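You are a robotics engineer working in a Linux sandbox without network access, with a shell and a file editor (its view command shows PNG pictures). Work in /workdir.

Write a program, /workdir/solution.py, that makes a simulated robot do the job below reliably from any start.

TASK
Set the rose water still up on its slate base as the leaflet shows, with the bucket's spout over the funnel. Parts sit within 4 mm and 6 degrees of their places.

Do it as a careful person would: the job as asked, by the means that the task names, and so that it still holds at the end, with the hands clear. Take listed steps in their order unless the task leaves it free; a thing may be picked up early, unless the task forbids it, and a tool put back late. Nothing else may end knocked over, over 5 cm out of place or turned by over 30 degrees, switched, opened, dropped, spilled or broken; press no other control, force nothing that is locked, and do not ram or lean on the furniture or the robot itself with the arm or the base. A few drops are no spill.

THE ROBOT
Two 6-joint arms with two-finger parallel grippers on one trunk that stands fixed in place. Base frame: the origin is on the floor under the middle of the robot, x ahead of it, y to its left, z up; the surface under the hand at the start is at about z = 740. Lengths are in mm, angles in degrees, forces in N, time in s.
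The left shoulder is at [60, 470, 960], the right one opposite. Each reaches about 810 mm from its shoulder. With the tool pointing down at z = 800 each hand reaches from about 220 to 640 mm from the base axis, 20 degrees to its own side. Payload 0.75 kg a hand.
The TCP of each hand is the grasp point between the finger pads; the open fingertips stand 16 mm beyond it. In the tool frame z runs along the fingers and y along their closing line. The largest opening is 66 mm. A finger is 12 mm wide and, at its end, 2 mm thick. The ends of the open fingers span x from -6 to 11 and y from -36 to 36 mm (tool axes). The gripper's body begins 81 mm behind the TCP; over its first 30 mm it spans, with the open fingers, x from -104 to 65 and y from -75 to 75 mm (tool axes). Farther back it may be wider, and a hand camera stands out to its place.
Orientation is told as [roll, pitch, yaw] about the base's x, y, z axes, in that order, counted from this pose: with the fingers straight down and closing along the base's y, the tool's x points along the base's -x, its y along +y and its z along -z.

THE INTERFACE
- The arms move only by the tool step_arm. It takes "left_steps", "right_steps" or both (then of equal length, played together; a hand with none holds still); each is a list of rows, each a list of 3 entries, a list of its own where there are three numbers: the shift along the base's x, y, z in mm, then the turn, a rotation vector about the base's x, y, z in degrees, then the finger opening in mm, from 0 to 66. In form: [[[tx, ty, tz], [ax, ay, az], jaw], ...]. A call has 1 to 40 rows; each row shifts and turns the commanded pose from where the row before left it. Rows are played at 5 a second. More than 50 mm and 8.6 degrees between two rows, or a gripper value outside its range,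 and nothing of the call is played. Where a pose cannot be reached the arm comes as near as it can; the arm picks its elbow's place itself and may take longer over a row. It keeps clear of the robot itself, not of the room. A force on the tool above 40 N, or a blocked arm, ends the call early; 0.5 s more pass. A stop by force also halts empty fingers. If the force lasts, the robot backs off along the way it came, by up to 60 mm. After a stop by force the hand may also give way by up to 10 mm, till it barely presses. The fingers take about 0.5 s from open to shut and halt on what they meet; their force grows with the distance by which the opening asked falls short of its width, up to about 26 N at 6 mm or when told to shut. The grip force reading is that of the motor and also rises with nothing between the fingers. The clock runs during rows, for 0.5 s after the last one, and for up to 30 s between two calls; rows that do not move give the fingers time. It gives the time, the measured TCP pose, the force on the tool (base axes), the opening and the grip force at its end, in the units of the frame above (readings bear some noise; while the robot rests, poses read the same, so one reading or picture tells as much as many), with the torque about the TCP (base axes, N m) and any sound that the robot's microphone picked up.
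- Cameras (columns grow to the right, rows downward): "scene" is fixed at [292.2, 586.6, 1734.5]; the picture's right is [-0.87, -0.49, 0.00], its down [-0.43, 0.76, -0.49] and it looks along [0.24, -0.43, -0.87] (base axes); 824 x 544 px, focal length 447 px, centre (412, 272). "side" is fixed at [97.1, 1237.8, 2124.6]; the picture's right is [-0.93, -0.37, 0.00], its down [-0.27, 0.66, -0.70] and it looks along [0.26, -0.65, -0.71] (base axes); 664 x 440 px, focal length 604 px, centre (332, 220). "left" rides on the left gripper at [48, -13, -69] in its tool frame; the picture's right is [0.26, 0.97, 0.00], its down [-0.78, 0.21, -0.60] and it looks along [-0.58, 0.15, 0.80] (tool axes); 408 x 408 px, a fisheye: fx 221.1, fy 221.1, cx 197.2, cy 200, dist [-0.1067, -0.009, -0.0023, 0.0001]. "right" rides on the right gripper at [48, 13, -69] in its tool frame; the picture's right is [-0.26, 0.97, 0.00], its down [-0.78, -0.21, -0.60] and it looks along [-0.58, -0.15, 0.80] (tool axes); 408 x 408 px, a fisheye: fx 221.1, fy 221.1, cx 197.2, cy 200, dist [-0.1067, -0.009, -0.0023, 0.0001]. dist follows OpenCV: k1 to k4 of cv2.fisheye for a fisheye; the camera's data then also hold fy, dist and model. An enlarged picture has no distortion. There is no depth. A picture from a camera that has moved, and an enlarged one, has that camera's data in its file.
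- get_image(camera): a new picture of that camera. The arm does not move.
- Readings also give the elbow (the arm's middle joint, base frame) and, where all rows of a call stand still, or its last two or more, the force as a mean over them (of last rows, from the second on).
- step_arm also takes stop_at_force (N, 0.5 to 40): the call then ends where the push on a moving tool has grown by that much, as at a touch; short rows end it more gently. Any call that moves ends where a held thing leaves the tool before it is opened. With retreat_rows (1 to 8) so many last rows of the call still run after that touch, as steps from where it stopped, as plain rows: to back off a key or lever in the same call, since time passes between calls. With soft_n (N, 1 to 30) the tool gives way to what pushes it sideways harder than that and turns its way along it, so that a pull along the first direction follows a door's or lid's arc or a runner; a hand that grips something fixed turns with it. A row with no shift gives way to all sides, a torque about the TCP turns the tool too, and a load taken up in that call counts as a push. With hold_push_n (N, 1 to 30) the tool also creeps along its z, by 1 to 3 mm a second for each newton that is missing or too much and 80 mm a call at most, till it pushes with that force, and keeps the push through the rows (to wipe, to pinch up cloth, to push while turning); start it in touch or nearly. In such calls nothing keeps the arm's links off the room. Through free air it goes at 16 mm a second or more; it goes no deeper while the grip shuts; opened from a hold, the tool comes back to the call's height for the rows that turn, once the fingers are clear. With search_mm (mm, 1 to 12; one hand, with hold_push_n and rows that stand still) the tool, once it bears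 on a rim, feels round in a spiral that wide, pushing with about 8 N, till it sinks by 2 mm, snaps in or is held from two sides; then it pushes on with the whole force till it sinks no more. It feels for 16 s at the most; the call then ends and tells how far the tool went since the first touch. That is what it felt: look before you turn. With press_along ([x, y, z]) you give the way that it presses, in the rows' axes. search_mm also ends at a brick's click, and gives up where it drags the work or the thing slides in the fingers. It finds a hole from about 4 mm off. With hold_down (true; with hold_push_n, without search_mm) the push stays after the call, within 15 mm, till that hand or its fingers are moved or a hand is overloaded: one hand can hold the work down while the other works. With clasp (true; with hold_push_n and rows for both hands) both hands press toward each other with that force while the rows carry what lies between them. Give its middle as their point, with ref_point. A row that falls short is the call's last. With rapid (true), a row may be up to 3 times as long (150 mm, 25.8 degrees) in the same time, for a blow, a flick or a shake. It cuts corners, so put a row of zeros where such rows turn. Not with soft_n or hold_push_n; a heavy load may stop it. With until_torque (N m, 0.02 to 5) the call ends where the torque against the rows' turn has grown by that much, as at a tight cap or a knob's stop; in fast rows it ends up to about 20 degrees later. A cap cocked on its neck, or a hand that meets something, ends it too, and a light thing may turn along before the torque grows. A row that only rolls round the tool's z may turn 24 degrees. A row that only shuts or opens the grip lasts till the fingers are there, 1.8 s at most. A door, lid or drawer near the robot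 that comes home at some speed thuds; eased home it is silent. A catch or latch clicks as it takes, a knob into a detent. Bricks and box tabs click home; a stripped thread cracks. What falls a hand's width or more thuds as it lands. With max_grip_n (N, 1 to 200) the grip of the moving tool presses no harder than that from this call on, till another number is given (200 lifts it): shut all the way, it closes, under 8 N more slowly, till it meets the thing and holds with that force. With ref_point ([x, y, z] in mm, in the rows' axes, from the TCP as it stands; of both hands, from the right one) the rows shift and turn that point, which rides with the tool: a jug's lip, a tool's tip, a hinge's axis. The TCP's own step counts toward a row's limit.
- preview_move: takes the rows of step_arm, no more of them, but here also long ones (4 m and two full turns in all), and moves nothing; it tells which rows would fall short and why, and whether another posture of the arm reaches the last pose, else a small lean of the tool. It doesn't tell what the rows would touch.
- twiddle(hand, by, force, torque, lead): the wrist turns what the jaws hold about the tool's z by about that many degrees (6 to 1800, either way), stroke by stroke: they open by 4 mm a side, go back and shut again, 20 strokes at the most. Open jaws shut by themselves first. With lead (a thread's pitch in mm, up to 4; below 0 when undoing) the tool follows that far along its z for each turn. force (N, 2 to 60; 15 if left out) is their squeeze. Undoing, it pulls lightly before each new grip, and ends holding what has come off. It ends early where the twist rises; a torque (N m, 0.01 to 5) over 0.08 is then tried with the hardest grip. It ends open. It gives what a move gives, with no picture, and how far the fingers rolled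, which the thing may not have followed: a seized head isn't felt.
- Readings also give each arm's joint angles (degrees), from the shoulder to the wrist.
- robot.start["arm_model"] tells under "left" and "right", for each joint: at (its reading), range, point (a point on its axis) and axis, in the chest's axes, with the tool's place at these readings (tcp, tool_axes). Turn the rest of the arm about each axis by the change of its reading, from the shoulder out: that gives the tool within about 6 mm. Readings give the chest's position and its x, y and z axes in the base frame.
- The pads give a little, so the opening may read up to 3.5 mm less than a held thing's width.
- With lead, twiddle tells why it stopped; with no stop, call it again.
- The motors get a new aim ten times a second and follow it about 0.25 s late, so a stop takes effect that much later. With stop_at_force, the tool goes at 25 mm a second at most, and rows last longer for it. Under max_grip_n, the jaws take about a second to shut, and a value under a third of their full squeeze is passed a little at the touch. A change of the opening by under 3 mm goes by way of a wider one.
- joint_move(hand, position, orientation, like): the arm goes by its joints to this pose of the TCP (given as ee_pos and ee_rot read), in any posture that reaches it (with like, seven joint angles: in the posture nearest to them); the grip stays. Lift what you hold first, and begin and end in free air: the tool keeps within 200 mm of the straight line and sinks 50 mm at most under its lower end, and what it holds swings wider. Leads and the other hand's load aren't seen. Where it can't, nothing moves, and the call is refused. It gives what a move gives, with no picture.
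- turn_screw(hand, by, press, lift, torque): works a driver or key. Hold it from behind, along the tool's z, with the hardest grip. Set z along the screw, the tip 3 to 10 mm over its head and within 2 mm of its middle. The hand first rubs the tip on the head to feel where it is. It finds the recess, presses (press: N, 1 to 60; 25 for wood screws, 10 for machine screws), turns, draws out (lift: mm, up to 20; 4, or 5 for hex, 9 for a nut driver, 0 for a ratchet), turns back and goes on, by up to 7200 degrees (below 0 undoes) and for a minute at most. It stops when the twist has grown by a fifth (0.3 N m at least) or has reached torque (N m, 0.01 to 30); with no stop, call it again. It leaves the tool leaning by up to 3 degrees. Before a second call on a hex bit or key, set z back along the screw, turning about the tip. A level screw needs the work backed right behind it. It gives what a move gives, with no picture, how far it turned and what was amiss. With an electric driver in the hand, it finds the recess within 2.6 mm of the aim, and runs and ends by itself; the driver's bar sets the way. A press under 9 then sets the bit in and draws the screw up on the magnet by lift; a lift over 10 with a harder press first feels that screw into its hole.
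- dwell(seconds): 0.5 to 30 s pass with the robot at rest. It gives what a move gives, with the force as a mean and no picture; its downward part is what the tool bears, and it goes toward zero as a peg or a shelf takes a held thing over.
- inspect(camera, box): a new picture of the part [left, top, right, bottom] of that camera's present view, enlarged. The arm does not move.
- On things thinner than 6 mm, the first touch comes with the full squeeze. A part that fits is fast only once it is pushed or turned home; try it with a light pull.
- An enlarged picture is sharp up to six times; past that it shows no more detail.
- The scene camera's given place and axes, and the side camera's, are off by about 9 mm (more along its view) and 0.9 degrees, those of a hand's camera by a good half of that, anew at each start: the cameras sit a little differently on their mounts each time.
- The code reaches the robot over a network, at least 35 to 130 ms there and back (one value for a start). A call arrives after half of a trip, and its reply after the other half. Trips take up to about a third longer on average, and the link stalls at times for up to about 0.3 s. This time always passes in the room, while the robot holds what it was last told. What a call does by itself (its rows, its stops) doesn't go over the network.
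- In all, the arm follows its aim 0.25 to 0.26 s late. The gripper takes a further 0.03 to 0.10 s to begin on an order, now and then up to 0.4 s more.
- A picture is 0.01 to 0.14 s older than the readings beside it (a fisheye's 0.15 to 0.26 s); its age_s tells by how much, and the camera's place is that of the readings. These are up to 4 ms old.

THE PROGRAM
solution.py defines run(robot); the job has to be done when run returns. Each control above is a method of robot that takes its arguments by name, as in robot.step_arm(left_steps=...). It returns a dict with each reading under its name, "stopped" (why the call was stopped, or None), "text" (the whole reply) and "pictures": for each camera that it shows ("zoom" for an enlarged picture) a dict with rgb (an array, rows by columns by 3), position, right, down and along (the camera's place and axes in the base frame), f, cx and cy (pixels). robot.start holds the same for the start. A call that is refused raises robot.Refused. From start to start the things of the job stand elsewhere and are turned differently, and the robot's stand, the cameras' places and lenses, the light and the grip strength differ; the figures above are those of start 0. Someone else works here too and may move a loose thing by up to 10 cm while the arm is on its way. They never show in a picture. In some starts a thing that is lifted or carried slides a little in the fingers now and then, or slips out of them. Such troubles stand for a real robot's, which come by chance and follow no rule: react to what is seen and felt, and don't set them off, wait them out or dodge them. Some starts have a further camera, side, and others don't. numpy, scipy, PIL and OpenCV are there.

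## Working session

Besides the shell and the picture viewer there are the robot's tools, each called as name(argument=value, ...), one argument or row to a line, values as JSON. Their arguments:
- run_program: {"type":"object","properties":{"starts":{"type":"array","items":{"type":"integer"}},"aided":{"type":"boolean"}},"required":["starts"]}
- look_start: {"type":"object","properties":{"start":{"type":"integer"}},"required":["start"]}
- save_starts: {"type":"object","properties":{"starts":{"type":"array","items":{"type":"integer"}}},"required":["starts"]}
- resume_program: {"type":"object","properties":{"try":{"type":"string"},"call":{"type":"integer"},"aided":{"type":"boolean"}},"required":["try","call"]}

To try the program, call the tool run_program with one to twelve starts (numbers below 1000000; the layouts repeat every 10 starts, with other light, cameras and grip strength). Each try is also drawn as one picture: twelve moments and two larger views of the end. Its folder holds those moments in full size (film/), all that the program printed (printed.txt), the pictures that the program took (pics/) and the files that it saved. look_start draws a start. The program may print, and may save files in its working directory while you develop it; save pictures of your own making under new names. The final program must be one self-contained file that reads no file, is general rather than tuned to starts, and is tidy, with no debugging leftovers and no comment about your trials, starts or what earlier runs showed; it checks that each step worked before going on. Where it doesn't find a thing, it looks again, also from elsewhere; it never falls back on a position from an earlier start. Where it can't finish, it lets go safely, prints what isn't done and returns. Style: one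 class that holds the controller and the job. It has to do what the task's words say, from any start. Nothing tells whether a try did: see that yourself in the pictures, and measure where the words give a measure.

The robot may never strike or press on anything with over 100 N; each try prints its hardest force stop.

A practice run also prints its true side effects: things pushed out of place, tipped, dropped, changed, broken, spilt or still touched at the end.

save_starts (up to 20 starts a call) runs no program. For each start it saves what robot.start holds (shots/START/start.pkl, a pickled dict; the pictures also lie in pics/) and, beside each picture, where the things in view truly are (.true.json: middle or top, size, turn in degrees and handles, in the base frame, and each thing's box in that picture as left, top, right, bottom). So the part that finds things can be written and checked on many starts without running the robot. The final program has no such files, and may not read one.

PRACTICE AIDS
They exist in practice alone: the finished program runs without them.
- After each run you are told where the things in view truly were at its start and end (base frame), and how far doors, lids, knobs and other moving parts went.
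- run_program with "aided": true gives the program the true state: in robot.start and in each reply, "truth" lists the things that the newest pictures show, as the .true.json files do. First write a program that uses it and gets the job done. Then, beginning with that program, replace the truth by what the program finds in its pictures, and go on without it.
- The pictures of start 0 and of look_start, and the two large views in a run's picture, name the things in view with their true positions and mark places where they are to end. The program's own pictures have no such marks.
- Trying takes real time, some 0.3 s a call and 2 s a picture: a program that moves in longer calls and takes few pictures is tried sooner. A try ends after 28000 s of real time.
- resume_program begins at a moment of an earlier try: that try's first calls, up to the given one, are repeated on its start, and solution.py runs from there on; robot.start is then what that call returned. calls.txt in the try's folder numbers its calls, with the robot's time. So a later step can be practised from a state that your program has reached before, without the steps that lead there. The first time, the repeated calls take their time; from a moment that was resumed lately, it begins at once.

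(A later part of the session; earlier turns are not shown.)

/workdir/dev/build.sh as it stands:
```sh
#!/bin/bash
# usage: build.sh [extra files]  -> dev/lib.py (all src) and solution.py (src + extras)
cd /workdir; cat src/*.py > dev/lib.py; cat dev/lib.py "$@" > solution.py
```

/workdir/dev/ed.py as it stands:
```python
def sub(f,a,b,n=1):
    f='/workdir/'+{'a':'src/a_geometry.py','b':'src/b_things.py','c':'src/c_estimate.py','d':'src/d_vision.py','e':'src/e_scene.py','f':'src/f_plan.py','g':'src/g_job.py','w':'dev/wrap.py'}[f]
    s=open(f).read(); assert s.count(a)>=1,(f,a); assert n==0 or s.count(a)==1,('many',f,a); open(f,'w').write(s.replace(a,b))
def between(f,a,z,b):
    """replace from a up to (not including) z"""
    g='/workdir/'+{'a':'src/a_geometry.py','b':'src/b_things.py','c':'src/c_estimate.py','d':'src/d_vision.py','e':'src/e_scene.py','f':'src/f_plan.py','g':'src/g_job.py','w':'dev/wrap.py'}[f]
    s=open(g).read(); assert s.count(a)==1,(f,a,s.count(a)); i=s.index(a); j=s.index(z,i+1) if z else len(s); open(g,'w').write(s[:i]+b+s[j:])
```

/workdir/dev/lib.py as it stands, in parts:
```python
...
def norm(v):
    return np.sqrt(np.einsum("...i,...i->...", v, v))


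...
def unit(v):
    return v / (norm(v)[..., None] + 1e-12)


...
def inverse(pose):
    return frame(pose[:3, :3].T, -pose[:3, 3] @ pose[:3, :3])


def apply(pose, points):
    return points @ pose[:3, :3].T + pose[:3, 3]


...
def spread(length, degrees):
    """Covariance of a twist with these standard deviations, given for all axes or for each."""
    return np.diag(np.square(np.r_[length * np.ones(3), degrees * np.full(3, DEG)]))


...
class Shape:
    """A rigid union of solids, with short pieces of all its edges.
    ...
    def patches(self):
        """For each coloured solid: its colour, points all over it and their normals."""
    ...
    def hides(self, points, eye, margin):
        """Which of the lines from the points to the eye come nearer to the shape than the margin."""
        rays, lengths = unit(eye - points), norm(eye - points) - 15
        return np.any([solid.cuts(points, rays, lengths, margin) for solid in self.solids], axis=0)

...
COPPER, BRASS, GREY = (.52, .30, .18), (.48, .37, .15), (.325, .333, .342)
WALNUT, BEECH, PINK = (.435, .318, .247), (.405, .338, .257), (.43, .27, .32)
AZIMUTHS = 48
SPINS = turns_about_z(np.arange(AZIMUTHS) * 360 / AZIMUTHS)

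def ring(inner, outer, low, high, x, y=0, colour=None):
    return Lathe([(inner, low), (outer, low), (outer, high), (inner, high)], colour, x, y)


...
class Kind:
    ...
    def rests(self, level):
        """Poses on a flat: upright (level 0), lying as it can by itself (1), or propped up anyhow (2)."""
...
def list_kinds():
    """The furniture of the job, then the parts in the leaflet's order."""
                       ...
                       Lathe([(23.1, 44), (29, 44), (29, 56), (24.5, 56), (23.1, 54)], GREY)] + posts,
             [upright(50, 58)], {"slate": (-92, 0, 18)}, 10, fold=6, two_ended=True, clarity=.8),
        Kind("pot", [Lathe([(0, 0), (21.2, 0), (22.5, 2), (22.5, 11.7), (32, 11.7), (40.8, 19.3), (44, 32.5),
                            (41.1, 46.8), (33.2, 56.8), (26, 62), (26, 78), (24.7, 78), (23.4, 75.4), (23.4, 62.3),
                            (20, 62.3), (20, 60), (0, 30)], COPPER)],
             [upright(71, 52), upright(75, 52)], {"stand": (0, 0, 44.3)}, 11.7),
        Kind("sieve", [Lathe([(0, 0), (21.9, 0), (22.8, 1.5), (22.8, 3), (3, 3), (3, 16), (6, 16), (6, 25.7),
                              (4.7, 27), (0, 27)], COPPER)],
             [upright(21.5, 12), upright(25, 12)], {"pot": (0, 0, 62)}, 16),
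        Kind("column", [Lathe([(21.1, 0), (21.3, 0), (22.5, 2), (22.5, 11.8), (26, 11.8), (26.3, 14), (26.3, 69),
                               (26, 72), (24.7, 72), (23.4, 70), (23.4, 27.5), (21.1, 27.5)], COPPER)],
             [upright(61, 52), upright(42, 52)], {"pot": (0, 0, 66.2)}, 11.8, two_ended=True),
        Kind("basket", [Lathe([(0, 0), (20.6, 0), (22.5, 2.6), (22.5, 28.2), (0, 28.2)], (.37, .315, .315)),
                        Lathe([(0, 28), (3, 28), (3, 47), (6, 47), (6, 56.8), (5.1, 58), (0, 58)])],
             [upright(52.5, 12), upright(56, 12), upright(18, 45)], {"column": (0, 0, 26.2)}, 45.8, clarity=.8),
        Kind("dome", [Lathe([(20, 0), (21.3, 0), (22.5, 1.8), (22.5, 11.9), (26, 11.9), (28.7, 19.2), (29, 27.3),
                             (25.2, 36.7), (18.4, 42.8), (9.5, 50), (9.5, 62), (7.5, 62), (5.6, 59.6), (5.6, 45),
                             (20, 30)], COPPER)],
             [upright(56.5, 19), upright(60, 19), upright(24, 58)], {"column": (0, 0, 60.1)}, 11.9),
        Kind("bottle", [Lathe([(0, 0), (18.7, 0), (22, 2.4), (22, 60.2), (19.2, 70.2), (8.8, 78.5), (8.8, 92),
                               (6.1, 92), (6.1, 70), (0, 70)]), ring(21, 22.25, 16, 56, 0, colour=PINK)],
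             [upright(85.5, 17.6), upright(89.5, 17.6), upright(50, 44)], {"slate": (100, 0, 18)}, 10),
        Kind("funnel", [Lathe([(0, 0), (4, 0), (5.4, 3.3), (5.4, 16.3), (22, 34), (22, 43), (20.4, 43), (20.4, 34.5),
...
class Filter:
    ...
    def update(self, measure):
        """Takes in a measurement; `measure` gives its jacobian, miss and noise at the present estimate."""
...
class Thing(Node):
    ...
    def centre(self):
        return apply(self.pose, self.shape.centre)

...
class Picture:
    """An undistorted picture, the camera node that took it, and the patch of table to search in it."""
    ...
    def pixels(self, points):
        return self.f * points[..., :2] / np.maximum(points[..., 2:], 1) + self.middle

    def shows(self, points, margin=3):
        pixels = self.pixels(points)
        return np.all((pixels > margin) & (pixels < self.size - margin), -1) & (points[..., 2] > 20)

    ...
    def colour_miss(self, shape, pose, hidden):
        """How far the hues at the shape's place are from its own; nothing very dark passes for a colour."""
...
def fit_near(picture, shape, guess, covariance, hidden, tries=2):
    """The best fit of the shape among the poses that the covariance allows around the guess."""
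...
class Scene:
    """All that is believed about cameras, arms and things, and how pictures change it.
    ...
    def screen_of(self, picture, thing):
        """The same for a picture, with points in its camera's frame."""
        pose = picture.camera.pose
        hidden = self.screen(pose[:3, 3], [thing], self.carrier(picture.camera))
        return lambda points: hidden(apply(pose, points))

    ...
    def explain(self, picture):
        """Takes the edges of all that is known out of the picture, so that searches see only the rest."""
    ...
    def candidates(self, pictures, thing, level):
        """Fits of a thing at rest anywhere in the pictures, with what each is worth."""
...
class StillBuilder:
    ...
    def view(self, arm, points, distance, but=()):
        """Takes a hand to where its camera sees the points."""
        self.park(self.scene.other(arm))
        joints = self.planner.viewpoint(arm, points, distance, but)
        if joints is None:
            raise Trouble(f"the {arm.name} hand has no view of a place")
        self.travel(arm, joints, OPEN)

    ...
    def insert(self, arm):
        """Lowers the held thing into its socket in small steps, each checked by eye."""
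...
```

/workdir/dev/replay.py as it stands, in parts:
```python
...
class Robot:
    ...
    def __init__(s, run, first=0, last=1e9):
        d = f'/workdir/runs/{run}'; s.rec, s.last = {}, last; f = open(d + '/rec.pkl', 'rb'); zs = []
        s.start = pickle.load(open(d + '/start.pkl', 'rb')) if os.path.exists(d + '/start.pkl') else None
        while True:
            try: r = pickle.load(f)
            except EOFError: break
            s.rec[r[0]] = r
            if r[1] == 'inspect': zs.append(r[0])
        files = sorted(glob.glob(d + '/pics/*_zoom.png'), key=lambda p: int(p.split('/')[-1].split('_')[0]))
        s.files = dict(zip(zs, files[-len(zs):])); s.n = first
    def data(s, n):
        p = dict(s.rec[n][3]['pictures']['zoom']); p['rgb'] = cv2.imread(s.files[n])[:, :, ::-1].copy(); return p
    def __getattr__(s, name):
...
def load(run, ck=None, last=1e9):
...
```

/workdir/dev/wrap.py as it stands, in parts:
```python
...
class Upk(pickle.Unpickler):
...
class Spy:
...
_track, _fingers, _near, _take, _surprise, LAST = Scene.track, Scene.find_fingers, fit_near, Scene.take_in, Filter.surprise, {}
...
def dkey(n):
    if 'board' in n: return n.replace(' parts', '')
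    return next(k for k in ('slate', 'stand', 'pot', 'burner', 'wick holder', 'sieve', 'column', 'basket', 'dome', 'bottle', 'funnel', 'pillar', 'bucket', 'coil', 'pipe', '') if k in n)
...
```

View /workdir/view/a.png

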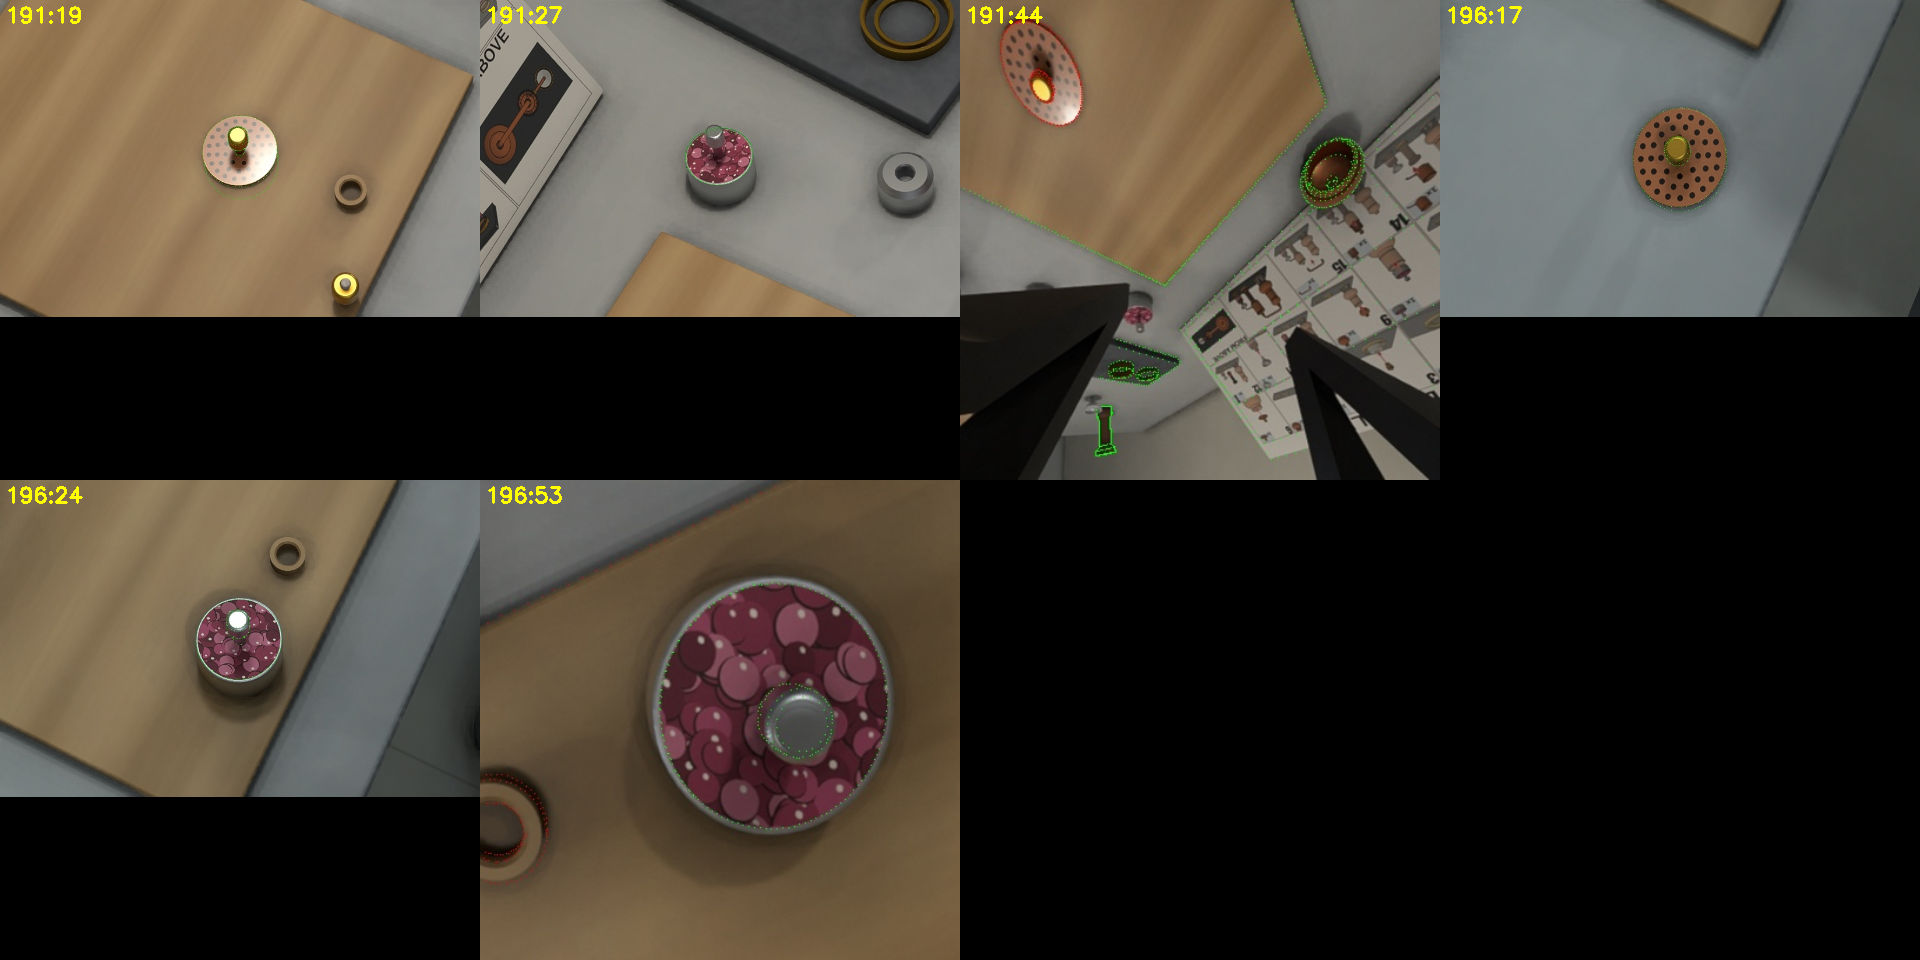

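```bash
cd /workdir; cat dev/t_sv.py; grep -n "patches\|colour" src/a_geometry.py; sed -n '/^class Shape/,/def distance/p' src/a_geometry.py; ls runs | wc -l; du -sh runs; df -h /workdir | tail -1; ls runs | head -30 | tr '\n' ' '
```

```text
# t_sv.py run last names : prints candidates of things during the survey
from replay import *
run,last,names=sys.argv[1],int(sys.argv[2]),sys.argv[3].split(',')
m,b,r=load(run,sys.argv[4] if len(sys.argv)>4 else None,last); np.set_printoptions(precision=0,suppress=True)
oc,op,on=m.Scene.candidates,m.Scene.peaks,m.fit_near; ON=[0]
def cand(s,pics,t,level):
    ON[0]=t if t.name in names else None
    if ON[0]: print('call',b.robot.n,t.name,'L',level,'peaks',sorted([(round(float(sc),2),p[:2,3].round().tolist()) for pic in pics for sc,p,_ in s.peaks(pic,t,level)],reverse=True)[:4])
    for c in oc(s,pics,t,level):
        if ON[0]: print('      worth %.2f'%c[0])
        yield c
    ON[0]=None
def near(pic,shape,g,cov,hid,*a):
    f=on(pic,shape,g,cov,hid,*a)
    if ON[0] and f.share:
        P=pic.camera.pose@f.pose; print('   fit',P[:3,3],'tilt %.0f q%.2f s%.2f miss %.3f'%(np.degrees(np.arccos(P[2,2])),f.quality,f.share,pic.colour_miss(ON[0].shape,f.pose,hid)))
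    return f
m.Scene.candidates,m.fit_near=cand,near
try: b.assemble() if len(sys.argv)>4 else b.survey()
except Diverged as e: print('div',e)
146:    def __init__(self, grid, colour):
147:        self.grid, self.colour = grid, colour
190:    def __init__(self, outline, colour=None, x=0.0, y=0.0):
194:        super().__init__(np.stack([x + rows[:, :1] * cos, y + rows[:, :1] * sin, rows[:, 1:] + 0 * cos], -1), colour)
204:    def __init__(self, path, radius, colour=None):
211:        super().__init__(np.concatenate([0 * loops[:1] + path[0], loops, 0 * loops[:1] + path[-1]]), colour)
220:    def __init__(self, loops, colour=None):
225:        super().__init__(np.concatenate([caps[:1], loops, caps[-1:]]), colour)
238:def box(xs, ys, zs, colour=None, pose=np.eye(4)):
240:    return Block(apply(pose, np.array(loops, float)), colour)
288:    def patches(self):
289:        """For each coloured solid: its colour, points all over it and their normals."""
292:            if solid.colour:
296:                found.append((np.array(solid.colour), points, unit(normals.reshape(-1, 3)[pick])))
class Shape:
    """A rigid union of solids, with short pieces of all its edges.

    `clarity` is how well those show; between the two heights `vague` they are not to be relied on.
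    A shape with a `front` can only be told from that side.
    """

    def __init__(self, solids, step=1.5, clarity=1.0, vague=(0, 0), front=(0, 0, 0)):
        self.solids, self.clarity, self.front = solids, clarity, np.array(front)
        edges = [grid_edges(solid.grid) for solid in solids]
        start, end, face_a, face_b = (np.concatenate(column) for column in zip(*edges))
        length, bend = norm(end - start), np.sum(face_a * face_b, 1)
        count = np.ceil(length / step).astype(int) * (bend < .9999)
        edge = np.repeat(np.arange(len(count)), count)
        share = (np.arange(len(edge)) - np.repeat(np.cumsum(count) - count, count) + .5) / count[edge]
        self.point = start[edge] + share[:, None] * (end - start)[edge]
        self.piece = (end - start)[edge] / count[edge, None]
        self.faces, self.sharp = np.array([face_a[edge], face_b[edge]], "f4"), bend[edge] < np.cos(28 * DEG)
        self.heights = np.sum(self.faces * self.point, 2).astype("f4")
        self.centre, self.half = (start.min(0) + start.max(0)) / 2, np.ptp(start, axis=0) / 2
        self.radius = norm(start - self.centre).max()
        self.true = (self.point[:, 2] <= vague[0]) | (self.point[:, 2] >= vague[1])

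    @cached_property
    def patches(self):
        """For each coloured solid: its colour, points all over it and their normals."""
        found, chance = [], np.random.default_rng(0)
        for solid in self.solids:
            if solid.colour:
                corners, normals = grid_faces(solid.grid)
                pick = evenly(norm(normals).ravel(), 150)
                points = np.sum(corners.reshape(-1, 4, 3)[pick] * chance.dirichlet([.6] * 4, len(pick))[..., None], 1)
                found.append((np.array(solid.colour), points, unit(normals.reshape(-1, 3)[pick])))
        return found

    def distance(self, points):
190
17G	runs
/dev/vda        252G   20G   62G  24% /
002_start0 003_start0 004_start0 004_start10 005_start0 005_start1 005_start10 005_start2 005_start20 005_start7 006_start10 006_start3 006_start6 006_start9 007_start10 007_start11 007_start12 007_start13 007_start14 007_start15 007_start16 007_start17 007_start18 007_start19 007_start22 007_start27 008_start22 008_start27 009_start21 009_start22 
```

```bash
cd /workdir/dev; export OMP_NUM_THREADS=1 OPENBLAS_NUM_THREADS=1; cat > mkdata.py <<'E'
# builds crops of truly-identified things from recorded surveys -> /tmp/crops.pkl
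from replay import *
import json, time
runs=sorted(os.listdir('/workdir/runs')); runs=[r for r in runs if int(r[:3])>=int(sys.argv[1]) and os.path.exists(f'/workdir/runs/{r}/ck_burner.pkl') and os.path.exists(f'/workdir/runs/{r}/start.pkl')]
m,b,r=load(runs[-1],'burner')
out=[]; t0=time.time()
for run in runs:
    try:
        r=Robot(run); spy=m.Spy(r); u=m.Upk(open(f'/workdir/runs/{run}/ck_burner.pkl','rb')); u.robot=spy; n,dd=u.load()
    except Exception as e: print(run,'skip',repr(e)[:60]); continue
    sc=dd['scene']; S=int(run.split('start')[1])
    tr={m.dkey(t['name']):t for f in glob.glob(f'/workdir/shots/{S%10}/pics/*.true.json') for t in json.load(open(f))['things']}
    best={}
    for k in range(1,n+1):
        rec=r.rec[k]
        if rec[1]!='inspect' or rec[2]['camera'] not in sc.fixed: continue
        cam=rec[2]['camera']; d=rec[3]['pictures']['zoom']; view=m.inverse(sc.cameras[cam].pose); size=np.array(sc.lenses[cam]['rgb'].shape[1::-1]); img=None
        for t in sc.parts:
            if not t.known or t.name not in tr or m.norm(t.centre-tr[t.name]['centre'])>28: continue
            pose=view@t.pose; c=m.apply(pose,t.shape.centre); px=d['f']*c[:2]/c[2]+[d['cx'],d['cy']]; R=(t.shape.radius+12)*d['f']/c[2]
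            if (t.name,cam) in best or d['f']/c[2]<.85 or np.any(px<R): continue
            if img is None: img=r.data(k)['rgb']
            if np.any(px>np.array(img.shape[1::-1])-R): continue
            R=int(1.9*R); lo=np.maximum(px.astype(int)-R,0); crop=img[lo[1]:int(px[1])+R,lo[0]:int(px[0])+R].copy()
            best[t.name,cam]=1
            out.append(dict(run=run,name=t.name,cam=cam,k=k,data=dict(rgb=crop,f=d['f'],cx=d['cx']-lo[0],cy=d['cy']-lo[1]),pose=pose,view=view,median=np.median(img[::16,::16]),tilt=tr[t.name]['tilt']))
print(len(runs),len(out),time.time()-t0)
pickle.dump(out,open('/tmp/crops.pkl','wb'))
E
timeout 560 python mkdata.py 14
```

```text
Traceback (most recent call last):
  File "/workdir/dev/mkdata.py", line 22, in <module>
    if img is None: img=r.data(k)['rgb']
                        ~~~~~~^^^
  File "/workdir/dev/replay.py", line 17, in data
    p = dict(s.rec[n][3]['pictures']['zoom']); p['rgb'] = cv2.imread(s.files[n])[:, :, ::-1].copy(); return p
                                                                     ~~~~~~~^^^
KeyError: 6
```

```bash
cd /workdir/dev; export OMP_NUM_THREADS=1 OPENBLAS_NUM_THREADS=1; for r in ../runs/0{14,16,18,20,22,24,26,27,28,32}*; do echo -n "$(basename $r):$(ls $r/pics 2>/dev/null| grep -c zoom.png) "; done; echo; sed -i "s/if rec\[1\]!='inspect' or/if k not in r.files or rec[1]!='inspect' or/" mkdata.py; timeout 560 python mkdata.py 14
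```

```text
014_start50:0 016_start71:0 016_start72:0 016_start73:0 016_start74:0 016_start76:0 016_start77:0 018_start89:0 020_start97:0 022_start110:299 022_start111:297 022_start112:318 022_start113:281 022_start114:320 022_start115:304 022_start116:323 022_start117:251 022_start118:360 022_start119:258 024_start121:0 024_start125:0 024_start130:0 024_start131:0 024_start133:0 024_start134:0 024_start135:0 024_start136:0 024_start137:0 024_start138:0 024_start139:0 024_start141:0 026_start151:301 026_start153:280 026_start154:283 026_start155:458 026_start156:312 026_start157:301 026_start158:342 026_start159:255 026_start160:272 026_start162:307 026_start163:280 026_start164:273 027_start155:329 027_start161:270 027_start165:285 027_start166:312 027_start167:256 027_start168:345 027_start169:395 027_start170:262 027_start172:294 027_start173:275 027_start174:109 027_start175:239 028_start168:362 028_start169:307 028_start171:312 028_start176:325 028_start177:269 028_start178:371 028_start179:276 028_start180:295 032_start188:178 032_start191:368 032_start192:544 032_start193:310 032_start194:333 032_start195:271 032_start196:369 032_start197:283 032_start198:445 032_start199:282 032_start200:310 
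127 1005 9.626006126403809
```

```bash
cd /workdir/dev; export OMP_NUM_THREADS=1 OPENBLAS_NUM_THREADS=1; cat > /tmp/t2.py <<'E'
import pickle,cv2,numpy as np,sys
D=pickle.load(open('/tmp/crops.pkl','rb'))
ims=[]
for name in sys.argv[1].split(','):
  for d in D:
    if d['name']==name:
        im=d['data']['rgb'][:,:,::-1]; h,w=im.shape[:2]; P=d['pose']; c=P[:3,3]+P[:3,2]*20; f=d['data']['f']; px=(f*c[:2]/c[2]+[d['data']['cx'],d['data']['cy']]); R=42*f/c[2]
        im=cv2.getRectSubPix(np.ascontiguousarray(im),(int(2*R),int(2*R)),tuple(px)); im=cv2.resize(im,(100,100)); cv2.putText(im,d['run'][9:]+d['cam'][1],(2,12),0,.4,(0,255,255),1); ims.append(im)
  while len(ims)%19: ims.append(ims[0]*0)
cv2.imwrite('/workdir/view/a.png',np.vstack([np.hstack(ims[i:i+19]) for i in range(0,len(ims),19)]))
E
python /tmp/t2.py sieve,basket
```

```text
(no output)
```

View /workdir/view/a.png

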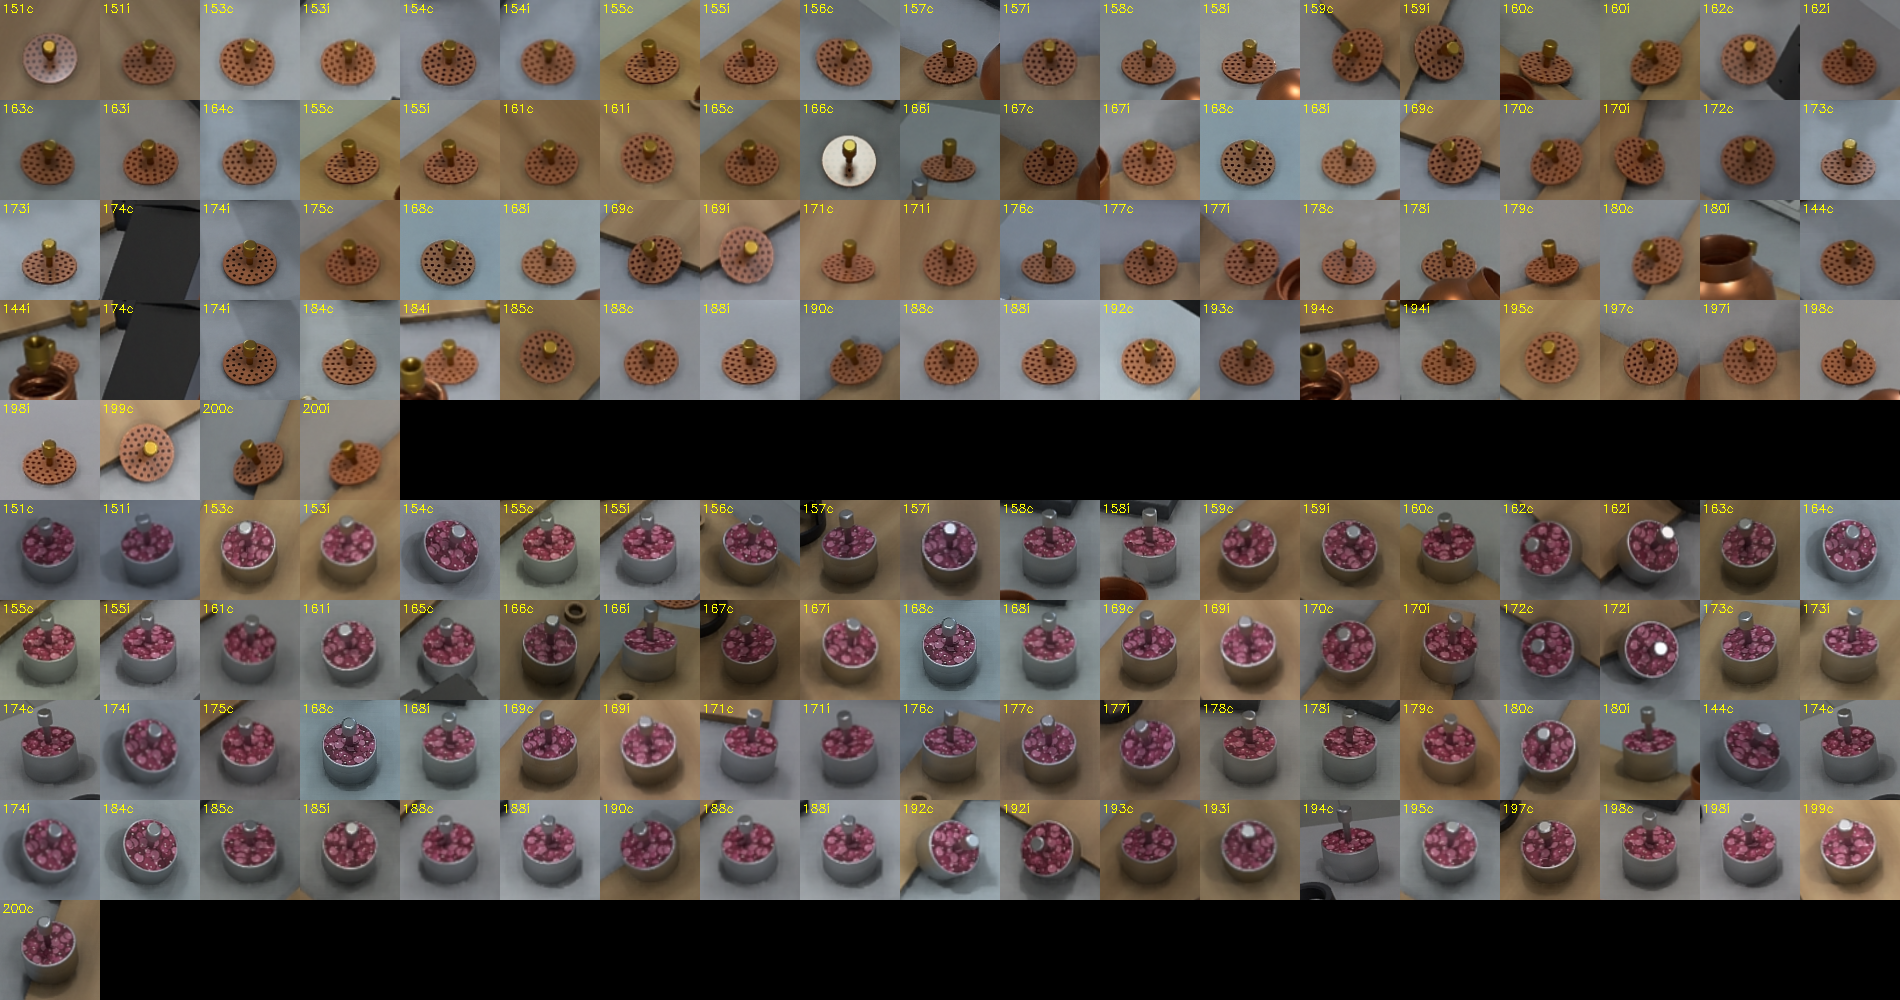

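```bash
cd /workdir/dev; export OMP_NUM_THREADS=1 OPENBLAS_NUM_THREADS=1; cat > /tmp/t3.py <<'E'
import sys; sys.path.insert(0,'/workdir/dev')
from lib import *
import pickle
np.set_printoptions(precision=3,suppress=True,linewidth=200)
D=pickle.load(open('/tmp/crops.pkl','rb')); K={k.name:k for k in list_kinds()}
P={'sieve':{'knob':ring(0.1,6,17,27,0,colour=BRASS),'disc':ring(7,21,2.9,3,0,colour=BRASS)},'basket':{'knob':ring(0.1,6,48,58,0,colour=BRASS),'top':ring(7,19,28.1,28.2,0,colour=BRASS)}}
for name,k in K.items():
    if not k.on: continue
    pats={str(i):p for i,p in enumerate(k.shape.patches)}
    pats.update({n:Shape([s]).patches[0] for n,s in P.get(name,{}).items()})
    res={n:[] for n in pats}; ms=[]; qs=[]
    for d in D:
        if d['name']!=name: continue
        pic=Picture(d['data'],None); nohide=lambda p:np.zeros(len(p),bool)
        f=fit_near(pic,k.shape,d['pose'],spread(2,2),nohide)
        if f.quality<.4: continue
        pose=f.pose; eye=inverse(pose)[:3,3]; ms.append(pic.colour_miss(k.shape,pose,nohide)); qs.append(f.quality)
        for n,(c,pts,nor) in pats.items():
            pts=pts[np.sum(unit(eye-pts)*nor,1)>.25]; pts=apply(pose,pts[~k.shape.hides(pts,eye,-.3)]); pts=pts[pic.shows(pts)]
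            if len(pts)>=8:
                s=pic.rgb[tuple(pic.pixels(pts).astype(int).T[::-1])].astype(float)+6; res[n].append(np.median(s/s.sum(1,keepdims=True),0))
    print(name,len(ms),'q',np.percentile(qs,[5,50,95]),'miss',np.percentile(ms,[50,90,98,100]))
    for n,v in res.items(): print('     ',n,len(v),np.median(v,0),np.percentile(v,3,0),np.percentile(v,97,0))
E
python /tmp/t3.py
```

```text
burner 68 q [0.57  0.677 0.746] miss [0.012 0.032 0.055 0.063]
      0 68 [0.33  0.335 0.338] [0.303 0.328 0.309] [0.354 0.345 0.361]
wick holder 64 q [0.446 0.56  0.654] miss [0.012 0.029 0.051 0.053]
      0 64 [0.449 0.363 0.186] [0.411 0.354 0.133] [0.506 0.379 0.221]
stand 66 q [0.529 0.654 0.776] miss [0.012 0.025 0.042 0.043]
      0 66 [0.323 0.33  0.347] [0.305 0.324 0.32 ] [0.346 0.339 0.365]
pot 85 q [0.643 0.722 0.774] miss [0.004 0.008 0.016 0.025]
      0 85 [0.509 0.302 0.185] [0.482 0.295 0.161] [0.538 0.312 0.212]
sieve 76 q [0.591 0.677 0.742] miss [0.011 0.041 0.092 0.161]
      0 76 [0.47  0.31  0.221] [0.434 0.304 0.197] [0.495 0.321 0.256]
      knob 76 [0.506 0.36  0.141] [0.453 0.334 0.092] [0.564 0.374 0.177]
      disc 76 [0.466 0.309 0.225] [0.423 0.303 0.204] [0.486 0.32  0.265]
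column 72 q [0.525 0.64  0.695] miss [0.006 0.019 0.044 0.06 ]
      0 72 [0.507 0.303 0.185] [0.463 0.287 0.118] [0.596 0.315 0.229]
basket 77 q [0.557 0.67  0.786] miss [0.033 0.056 0.075 0.078]
      0 77 [0.386 0.325 0.314] [0.319 0.267 0.271] [0.429 0.339 0.35 ]
      knob 77 [0.351 0.325 0.325] [0.315 0.296 0.282] [0.404 0.34  0.352]
      top 77 [0.455 0.241 0.304] [0.423 0.228 0.282] [0.486 0.254 0.327]
dome 72 q [0.628 0.734 0.787] miss [0.003 0.009 0.016 0.019]
      0 72 [0.497 0.306 0.197] [0.474 0.298 0.173] [0.525 0.317 0.217]
bottle 67 q [0.581 0.668 0.721] miss [0.017 0.034 0.051 0.059]
      0 67 [0.43  0.265 0.309] [0.372 0.25  0.277] [0.465 0.303 0.333]
funnel 68 q [0.602 0.757 0.831] miss [0.007 0.021 0.03  0.032]
      0 68 [0.322 0.332 0.346] [0.306 0.327 0.323] [0.339 0.34  0.362]
pillar 63 q [0.673 0.802 0.837] miss [0.007 0.027 0.04  0.052]
      0 63 [0.424 0.321 0.255] [0.403 0.315 0.232] [0.452 0.333 0.275]
bucket 67 q [0.607 0.657 0.716] miss [0.005 0.011 0.014 0.025]
      0 67 [0.535 0.3   0.165] [0.481 0.288 0.122] [0.59  0.314 0.207]
coil 69 q [0.649 0.769 0.823] miss [0.011 0.024 0.038 0.053]
      0 69 [0.493 0.305 0.203] [0.455 0.299 0.185] [0.509 0.32  0.226]
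      1 69 [0.492 0.365 0.137] [0.472 0.353 0.116] [0.521 0.376 0.157]
pipe 56 q [0.479 0.801 0.866] miss [0.004 0.019 0.023 0.107]
      0 56 [0.488 0.307 0.206] [0.455 0.302 0.168] [0.525 0.32  0.232]
```

```bash
cd /workdir; export OMP_NUM_THREADS=1 OPENBLAS_NUM_THREADS=1; cp dev/lib.py /tmp/lib032.py; python - <<'E'
import sys; sys.path.insert(0,'/workdir/dev')
from ed import *
sub('a','''    A shape with a `front` can only be told from that side.
''','''    A shape with a `front` can only be told from that side. The solids in `paint` only mark further colours.
''')
sub('a','''vague=(0, 0), front=(0, 0, 0)):
        self.solids, self.clarity, self.front = solids, clarity, np.array(front)
''','''vague=(0, 0), front=(0, 0, 0), paint=()):
        self.solids, self.clarity, self.front, self.paint = solids, clarity, np.array(front), paint
''')
sub('a','''        for solid in self.solids:
            if solid.colour:''','''        for solid in [*self.solids, *self.paint]:
            if solid.colour:''')
E
dev/build.sh dev/wrap.py; cat > /tmp/t4.py <<'E'
# exact replay of a run, logging the colour miss (new paint) of every good track
import sys; sys.path.insert(0,'/workdir/dev')
from replay import *
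import collections
res=collections.defaultdict(list)
for run in sys.argv[1:]:
    m,b,r=load(run)
    K={k.name:k for k in m.KINDS}; import copy
    S={n:copy.copy(k.shape) for n,k in K.items()}
    for s in S.values(): s.__dict__.pop('patches',0)
    S['sieve'].paint=[m.ring(0.1,6,17,27,0,colour=m.BRASS)]
    S['basket'].paint=[m.ring(0.1,6,48,58,0,colour=(.35,.325,.325)),m.ring(7,19,28,28.2,0,colour=(.455,.24,.305))]
    S['basket'].patches.pop(0)
    ot=m.Scene.track
    def track(s,pic,t,*a):
        ok=ot(s,pic,t,*a)
        if ok and t.kind.on:
            f=m.LAST['fit']; res[t.name,'hand' if pic.camera.parent else 'fix','loose' if t.parent is None else 'other'].append((pic.colour_miss(S[t.name],f.pose,s.screen_of(pic,t)),run,pic.tag,f.quality,f.share))
        return ok
    m.Scene.track=track
    try: b.run()
    except Diverged as e: print(run,'div',e)
pickle.dump(res,open('/tmp/cm_%s.pkl'%sys.argv[1],'wb'))
for k,v in sorted(res.items()):
    if k[2]=='loose': v.sort(); print(k,len(v),' '.join('%.3f'%x for x in np.percentile([a[0] for a in v],[50,90,98])),['%.2f %s:%s q%.2f s%.2f'%(a[0],a[1][9:],a[2][:4],a[3],a[4]) for a in v[-2:]])
E
timeout 570 python /tmp/t4.py 032_start193 032_start194 032_start195 032_start197 032_start199 032_start200
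```

```text
survey 13s cpu 14 ['funnel [-0.3 -5.3  0.9] t7/0']
the fingers did not close squarely on the wick holder
The still is set up.
survey 14s cpu 87 []
The still is set up.
survey 15s cpu 177 []
the burner needs another grip
The still is set up.
survey 11s cpu 239 []
The still is set up.
survey 12s cpu 305 []
The still is set up.
survey 11s cpu 372 ['burner [ 5.9 -4.1  3. ] t11/0']
the left arm stopped in row 10 (left hand): the held thing left the tool; the commanded pose is now the measured one
The still is set up.
('basket', 'fix', 'loose') 68 0.017 0.048 0.072 ['0.07 194:0295 q0.81 s0.42', '0.09 197:0241 q0.85 s0.34']
('basket', 'hand', 'loose') 32 0.025 0.076 0.107 ['0.11 197:0240 q0.85 s0.57', '0.11 200:0253 q0.76 s0.52']
('bottle', 'fix', 'loose') 79 0.015 0.024 0.049 ['0.05 193:0026 q0.55 s1.00', '0.08 200:0203 q0.51 s0.32']
('bottle', 'hand', 'loose') 33 0.015 0.058 0.081 ['0.08 199:0036 q0.81 s0.25', '0.09 195:0284 q0.58 s0.96']
('bucket', 'fix', 'loose') 118 0.003 0.007 0.012 ['0.01 193:0294 q0.74 s0.48', '0.02 197:0298 q0.70 s0.35']
('bucket', 'hand', 'loose') 37 0.006 0.040 0.051 ['0.05 193:0425 q0.66 s1.00', '0.06 194:0472 q0.64 s1.00']
('burner', 'fix', 'loose') 29 0.009 0.101 0.110 ['0.11 194:0084 q0.49 s0.51', '0.11 194:0086 q0.62 s0.52']
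('burner', 'hand', 'loose') 30 0.016 0.031 0.044 ['0.03 194:0039 q0.58 s1.00', '0.06 194:0081 q0.44 s0.99']
('coil', 'fix', 'loose') 101 0.010 0.022 0.044 ['0.05 197:0425 q0.70 s0.37', '0.05 200:0461 q0.65 s0.39']
('coil', 'hand', 'loose') 42 0.017 0.030 0.046 ['0.04 194:0523 q0.63 s0.41', '0.06 199:0048 q0.96 s0.82']
('column', 'fix', 'loose') 60 0.003 0.025 0.044 ['0.04 195:0070 q0.52 s1.00', '0.13 194:0208 q0.45 s0.37']
('column', 'hand', 'loose') 29 0.004 0.010 0.027 ['0.01 197:0036 q0.70 s0.95', '0.05 200:0225 q0.44 s0.94']
('dome', 'fix', 'loose') 80 0.002 0.005 0.006 ['0.01 194:0208 q0.71 s1.00', '0.01 193:0320 q0.68 s0.82']
('dome', 'hand', 'loose') 42 0.002 0.004 0.005 ['0.01 193:0043 q0.78 s1.00', '0.01 194:0179 q0.82 s0.65']
('funnel', 'fix', 'loose') 70 0.003 0.008 0.017 ['0.02 199:0237 q0.55 s0.34', '0.02 200:0028 q0.66 s1.00']
('funnel', 'hand', 'loose') 30 0.011 0.021 0.025 ['0.02 194:0031 q0.61 s1.00', '0.03 193:0353 q0.80 s1.00']
('pillar', 'fix', 'loose') 92 0.003 0.010 0.034 ['0.04 199:0026 q0.63 s1.00', '0.06 200:0336 q0.58 s0.26']
('pillar', 'hand', 'loose') 25 0.003 0.012 0.037 ['0.04 195:0314 q0.70 s1.00', '0.04 195:0316 q0.69 s1.00']
('pipe', 'fix', 'loose') 118 0.004 0.020 0.037 ['0.05 195:0034 q0.62 s1.00', '0.05 194:0026 q0.71 s1.00']
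('pipe', 'hand', 'loose') 42 0.004 0.024 0.038 ['0.04 194:0043 q0.66 s1.00', '0.04 195:0040 q0.74 s0.47']
('pot', 'fix', 'loose') 56 0.003 0.005 0.006 ['0.01 193:0200 q0.68 s0.70', '0.03 194:0084 q0.58 s0.27']
('pot', 'hand', 'loose') 44 0.003 0.008 0.010 ['0.01 193:0180 q0.81 s1.00', '0.01 194:0043 q0.72 s1.00']
('sieve', 'fix', 'loose') 54 0.020 0.053 0.067 ['0.07 199:0180 q0.77 s0.44', '0.07 197:0183 q0.69 s0.38']
('sieve', 'hand', 'loose') 28 0.039 0.079 0.117 ['0.10 194:0231 q0.73 s0.55', '0.14 194:0047 q0.84 s1.00']
('stand', 'fix', 'loose') 44 0.009 0.017 0.024 ['0.02 197:0079 q0.76 s1.00', '0.02 200:0149 q0.37 s0.48']
('stand', 'hand', 'loose') 26 0.008 0.030 0.038 ['0.04 197:0043 q0.64 s1.00', '0.04 197:0036 q0.68 s0.79']
('wick holder', 'fix', 'loose') 19 0.007 0.022 0.022 ['0.02 193:0023 q0.68 s1.00', '0.02 193:0076 q0.65 s1.00']
('wick holder', 'hand', 'loose') 24 0.006 0.013 0.024 ['0.02 193:0080 q0.68 s1.00', '0.03 199:0099 q0.60 s0.79']
```

```bash
cd /workdir; export OMP_NUM_THREADS=1 OPENBLAS_NUM_THREADS=1; python - <<'E'
import sys; sys.path.insert(0,'/workdir/dev')
from ed import *
sub('b','''WALNUT, BEECH, PINK = (.435, .318, .247), (.405, .338, .257), (.43, .27, .32)
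''','''WALNUT, BEECH, PINK = (.435, .318, .247), (.405, .338, .257), (.43, .27, .32)
STEEL, PETALS = (.35, .325, .325), (.455, .24, .305)
''')
sub('b','''{"pot": (0, 0, 62)}, 16),''','''{"pot": (0, 0, 62)}, 16, paint=[ring(0, 6, 17, 27, 0, 0, BRASS)]),''')
sub('b','''(0, 28.2)], (.37, .315, .315)),''','''(0, 28.2)]),''')
sub('b','''45.8, clarity=.8),''','''45.8, clarity=.8,
             paint=[ring(0, 6, 48, 58, 0, 0, STEEL), ring(7, 19, 28, 28.2, 0, 0, PETALS),
                    ring(22, 22.5, 3, 28, 0, 0, STEEL), ring(0, 20, 0, .2, 0, 0, STEEL)]),''')
E
dev/build.sh dev/wrap.py; cd dev; sed -i "s/if not k.on: continue/if name not in ('sieve','basket'): continue/" /tmp/t3.py; python /tmp/t3.py
```

```text
sieve 76 q [0.591 0.677 0.742] miss [0.026 0.052 0.092 0.161]
      0 76 [0.47  0.31  0.221] [0.434 0.304 0.197] [0.495 0.321 0.256]
      1 76 [0.499 0.362 0.14 ] [0.449 0.341 0.088] [0.56  0.377 0.178]
      knob 76 [0.506 0.36  0.141] [0.453 0.334 0.092] [0.564 0.374 0.177]
      disc 76 [0.466 0.309 0.225] [0.423 0.303 0.204] [0.486 0.32  0.265]
basket 77 q [0.557 0.67  0.786] miss [0.041 0.089 0.099 0.105]
      0 77 [0.349 0.327 0.329] [0.316 0.295 0.283] [0.396 0.34  0.353]
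      1 77 [0.452 0.243 0.305] [0.423 0.228 0.279] [0.487 0.256 0.328]
      2 76 [0.346 0.337 0.318] [0.306 0.33  0.243] [0.416 0.348 0.359]
numpy/_core/fromnumeric.py:3860: RuntimeWarning: Mean of empty slice.
  return _methods._mean(a, axis=axis, dtype=dtype,
numpy/_core/_methods.py:144: RuntimeWarning: invalid value encountered in scalar divide
  ret = ret.dtype.type(ret / rcount)
Traceback (most recent call last):
  File "/tmp/t3.py", line 23, in <module>
    for n,v in res.items(): print('     ',n,len(v),np.median(v,0),np.percentile(v,3,0),np.percentile(v,97,0))
                                                                  ~~~~~~~~~~~~~^^^^^^^
IndexError: index -1 is out of bounds for axis 0 with size 0
```

```bash
cd /workdir; export OMP_NUM_THREADS=1 OPENBLAS_NUM_THREADS=1; python - <<'E'
import sys; sys.path.insert(0,'/workdir/dev')
from ed import *
sub('b','''(0, 28.2)]),''','''(0, 28.2)], (.37, .315, .315)),''')
sub('b',''', PETALS),
                    ring(22, 22.5, 3, 28, 0, 0, STEEL), ring(0, 20, 0, .2, 0, 0, STEEL)]),''',''', PETALS)]),''')
E
dev/build.sh dev/wrap.py; cd dev; python /tmp/t3.py; cat > t_conf.py <<'E'
# cross-confusion: on each true crop, the candidates of all other kinds
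import sys; sys.path.insert(0,'/workdir/dev')
from replay import *
import collections,time
D=pickle.load(open('/tmp/crops.pkl','rb')); D=[d for d in D if d['cam']=='scene' or hash(d['run'])%3==0]
runs=sorted({d['run'] for d in D},reverse=True)[int(sys.argv[1]):int(sys.argv[2])]
m,b,r=load(runs[0],'burner'); t0=time.time(); out=[]
for run in runs:
    r=Robot(run); u=m.Upk(open(f'/workdir/runs/{run}/ck_burner.pkl','rb')); u.robot=m.Spy(r); n,dd=u.load(); sc=dd['scene']
    for a in sc.arms: a.joints=dd['rests'][a]
    for t in sc.things.values(): t.denials=[]; t.hints=[]
    for d in [d for d in D if d['run']==run]:
        A=sc.things[d['name']]; pic=m.Picture(d['data'],sc.cameras[d['cam']],(A.centre[:2],(45,45))); A.known=False; sc.explain(pic); res={}
        for B in sc.parts:
            for L in (0,1):
                c=max(sc.candidates([pic],B,L),key=lambda c:c[0],default=None) if B.kind.rests(L) else None
                if c: res[B.name,L]=(c[0],c[4].quality,pic.colour_miss(B.shape,c[4].pose,sc.screen_of(pic,B)))
        A.known=True; out.append((run,d['cam'],A.name,d['tilt'],res))
    if time.time()-t0>520: break
pickle.dump(out,open(f'/tmp/conf{sys.argv[1]}.pkl','wb')); print(len(out),run,time.time()-t0)
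E
timeout 575 python t_conf.py 0 100
```

```text
sieve 76 q [0.591 0.677 0.742] miss [0.026 0.052 0.092 0.161]
      0 76 [0.47  0.31  0.221] [0.434 0.304 0.197] [0.495 0.321 0.256]
      1 76 [0.499 0.362 0.14 ] [0.449 0.341 0.088] [0.56  0.377 0.178]
      knob 76 [0.506 0.36  0.141] [0.453 0.334 0.092] [0.564 0.374 0.177]
      disc 76 [0.466 0.309 0.225] [0.423 0.303 0.204] [0.486 0.32  0.265]
basket 77 q [0.557 0.67  0.786] miss [0.034 0.057 0.076 0.078]
      0 77 [0.386 0.325 0.314] [0.319 0.267 0.271] [0.429 0.339 0.35 ]
      1 77 [0.344 0.327 0.329] [0.314 0.299 0.296] [0.398 0.34  0.354]
      2 77 [0.45  0.244 0.304] [0.42  0.231 0.283] [0.479 0.257 0.327]
      knob 77 [0.351 0.325 0.325] [0.315 0.296 0.282] [0.404 0.34  0.352]
      top 77 [0.455 0.241 0.304] [0.423 0.228 0.282] [0.486 0.254 0.327]
371 028_start169 533.578254699707
```

```bash
cd /workdir/dev; cat > /tmp/t5.py <<'E'
import pickle,collections,numpy as np,glob
out=sum((pickle.load(open(f,'rb')) for f in glob.glob('/tmp/conf*.pkl')),[])
pairs=collections.defaultdict(list); n=collections.Counter()
for run,cam,A,tilt,res in out:
    n[A]+=1
    own0=res.get((A,0),(0,0,0)); own=max(own0,res.get((A,1),(0,0,0)))
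    for (B,L),v in res.items():
        if B!=A and v[1]>.44 and (L==0 or own0[1]<.44):
            o=own0 if L==0 else own
            pairs[A,B,L].append((v[0]/max(o[0],.01),run[9:]+cam[1],tilt,v[1],o[1]))
for k,v in sorted(pairs.items(),key=lambda kv:-max(kv[1])[0]):
    v.sort(reverse=True); print(k,len(v),'/',n[k[0]],['%.2f %s t%d q%.2f/%.2f'%x for x in v[:3]])
E
python /tmp/t5.py
```

```text
('dome', 'bottle', 0) 1 / 28 ['2.18 191c t120 q0.49/0.36']
('wick holder', 'sieve', 0) 1 / 28 ['1.37 184c t0 q0.75/0.60']
('column', 'bottle', 1) 1 / 28 ['1.30 171c t90 q0.57/0.52']
('column', 'sieve', 1) 1 / 28 ['0.99 171c t90 q0.61/0.52']
('sieve', 'bottle', 0) 1 / 25 ['0.87 199c t17 q0.49/0.71']
('funnel', 'bottle', 0) 1 / 27 ['0.86 179c t0 q0.52/0.70']
('sieve', 'stand', 0) 1 / 25 ['0.76 199c t17 q0.49/0.71']
('dome', 'column', 1) 1 / 28 ['0.73 191c t120 q0.53/0.66']
('pot', 'column', 0) 4 / 30 ['0.62 185i t0 q0.53/0.73', '0.59 180c t0 q0.50/0.69', '0.52 196c t0 q0.44/0.66']
('dome', 'sieve', 1) 1 / 28 ['0.61 191c t120 q0.54/0.66']
('pillar', 'bottle', 1) 1 / 25 ['0.57 193c t88 q0.50/0.72']
('column', 'funnel', 1) 1 / 28 ['0.55 193c t90 q0.48/0.62']
('column', 'pipe', 0) 1 / 28 ['0.50 169c t0 q0.45/0.67']
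('bucket', 'pipe', 0) 1 / 28 ['0.49 169i t0 q0.46/0.62']
('pot', 'coil', 0) 1 / 30 ['0.49 180c t0 q0.51/0.69']
('pillar', 'basket', 1) 3 / 25 ['0.48 144c t88 q0.55/0.71', '0.43 184c t88 q0.54/0.74', '0.37 193c t88 q0.52/0.72']
('bucket', 'funnel', 1) 1 / 28 ['0.46 192c t90 q0.56/0.63']
('dome', 'coil', 0) 2 / 28 ['0.45 196i t0 q0.49/0.76', '0.44 185c t0 q0.49/0.77']
('bottle', 'coil', 0) 1 / 27 ['0.45 185i t0 q0.49/0.69']
('column', 'dome', 0) 1 / 28 ['0.44 180c t0 q0.49/0.69']
('bottle', 'sieve', 0) 1 / 27 ['0.32 179c t0 q0.44/0.60']
('pillar', 'sieve', 1) 1 / 25 ['0.25 184c t88 q0.44/0.74']
('dome', 'wick holder', 0) 1 / 28 ['0.23 197c t0 q0.46/0.71']
('coil', 'wick holder', 0) 1 / 29 ['0.22 179c t0 q0.46/0.81']
```

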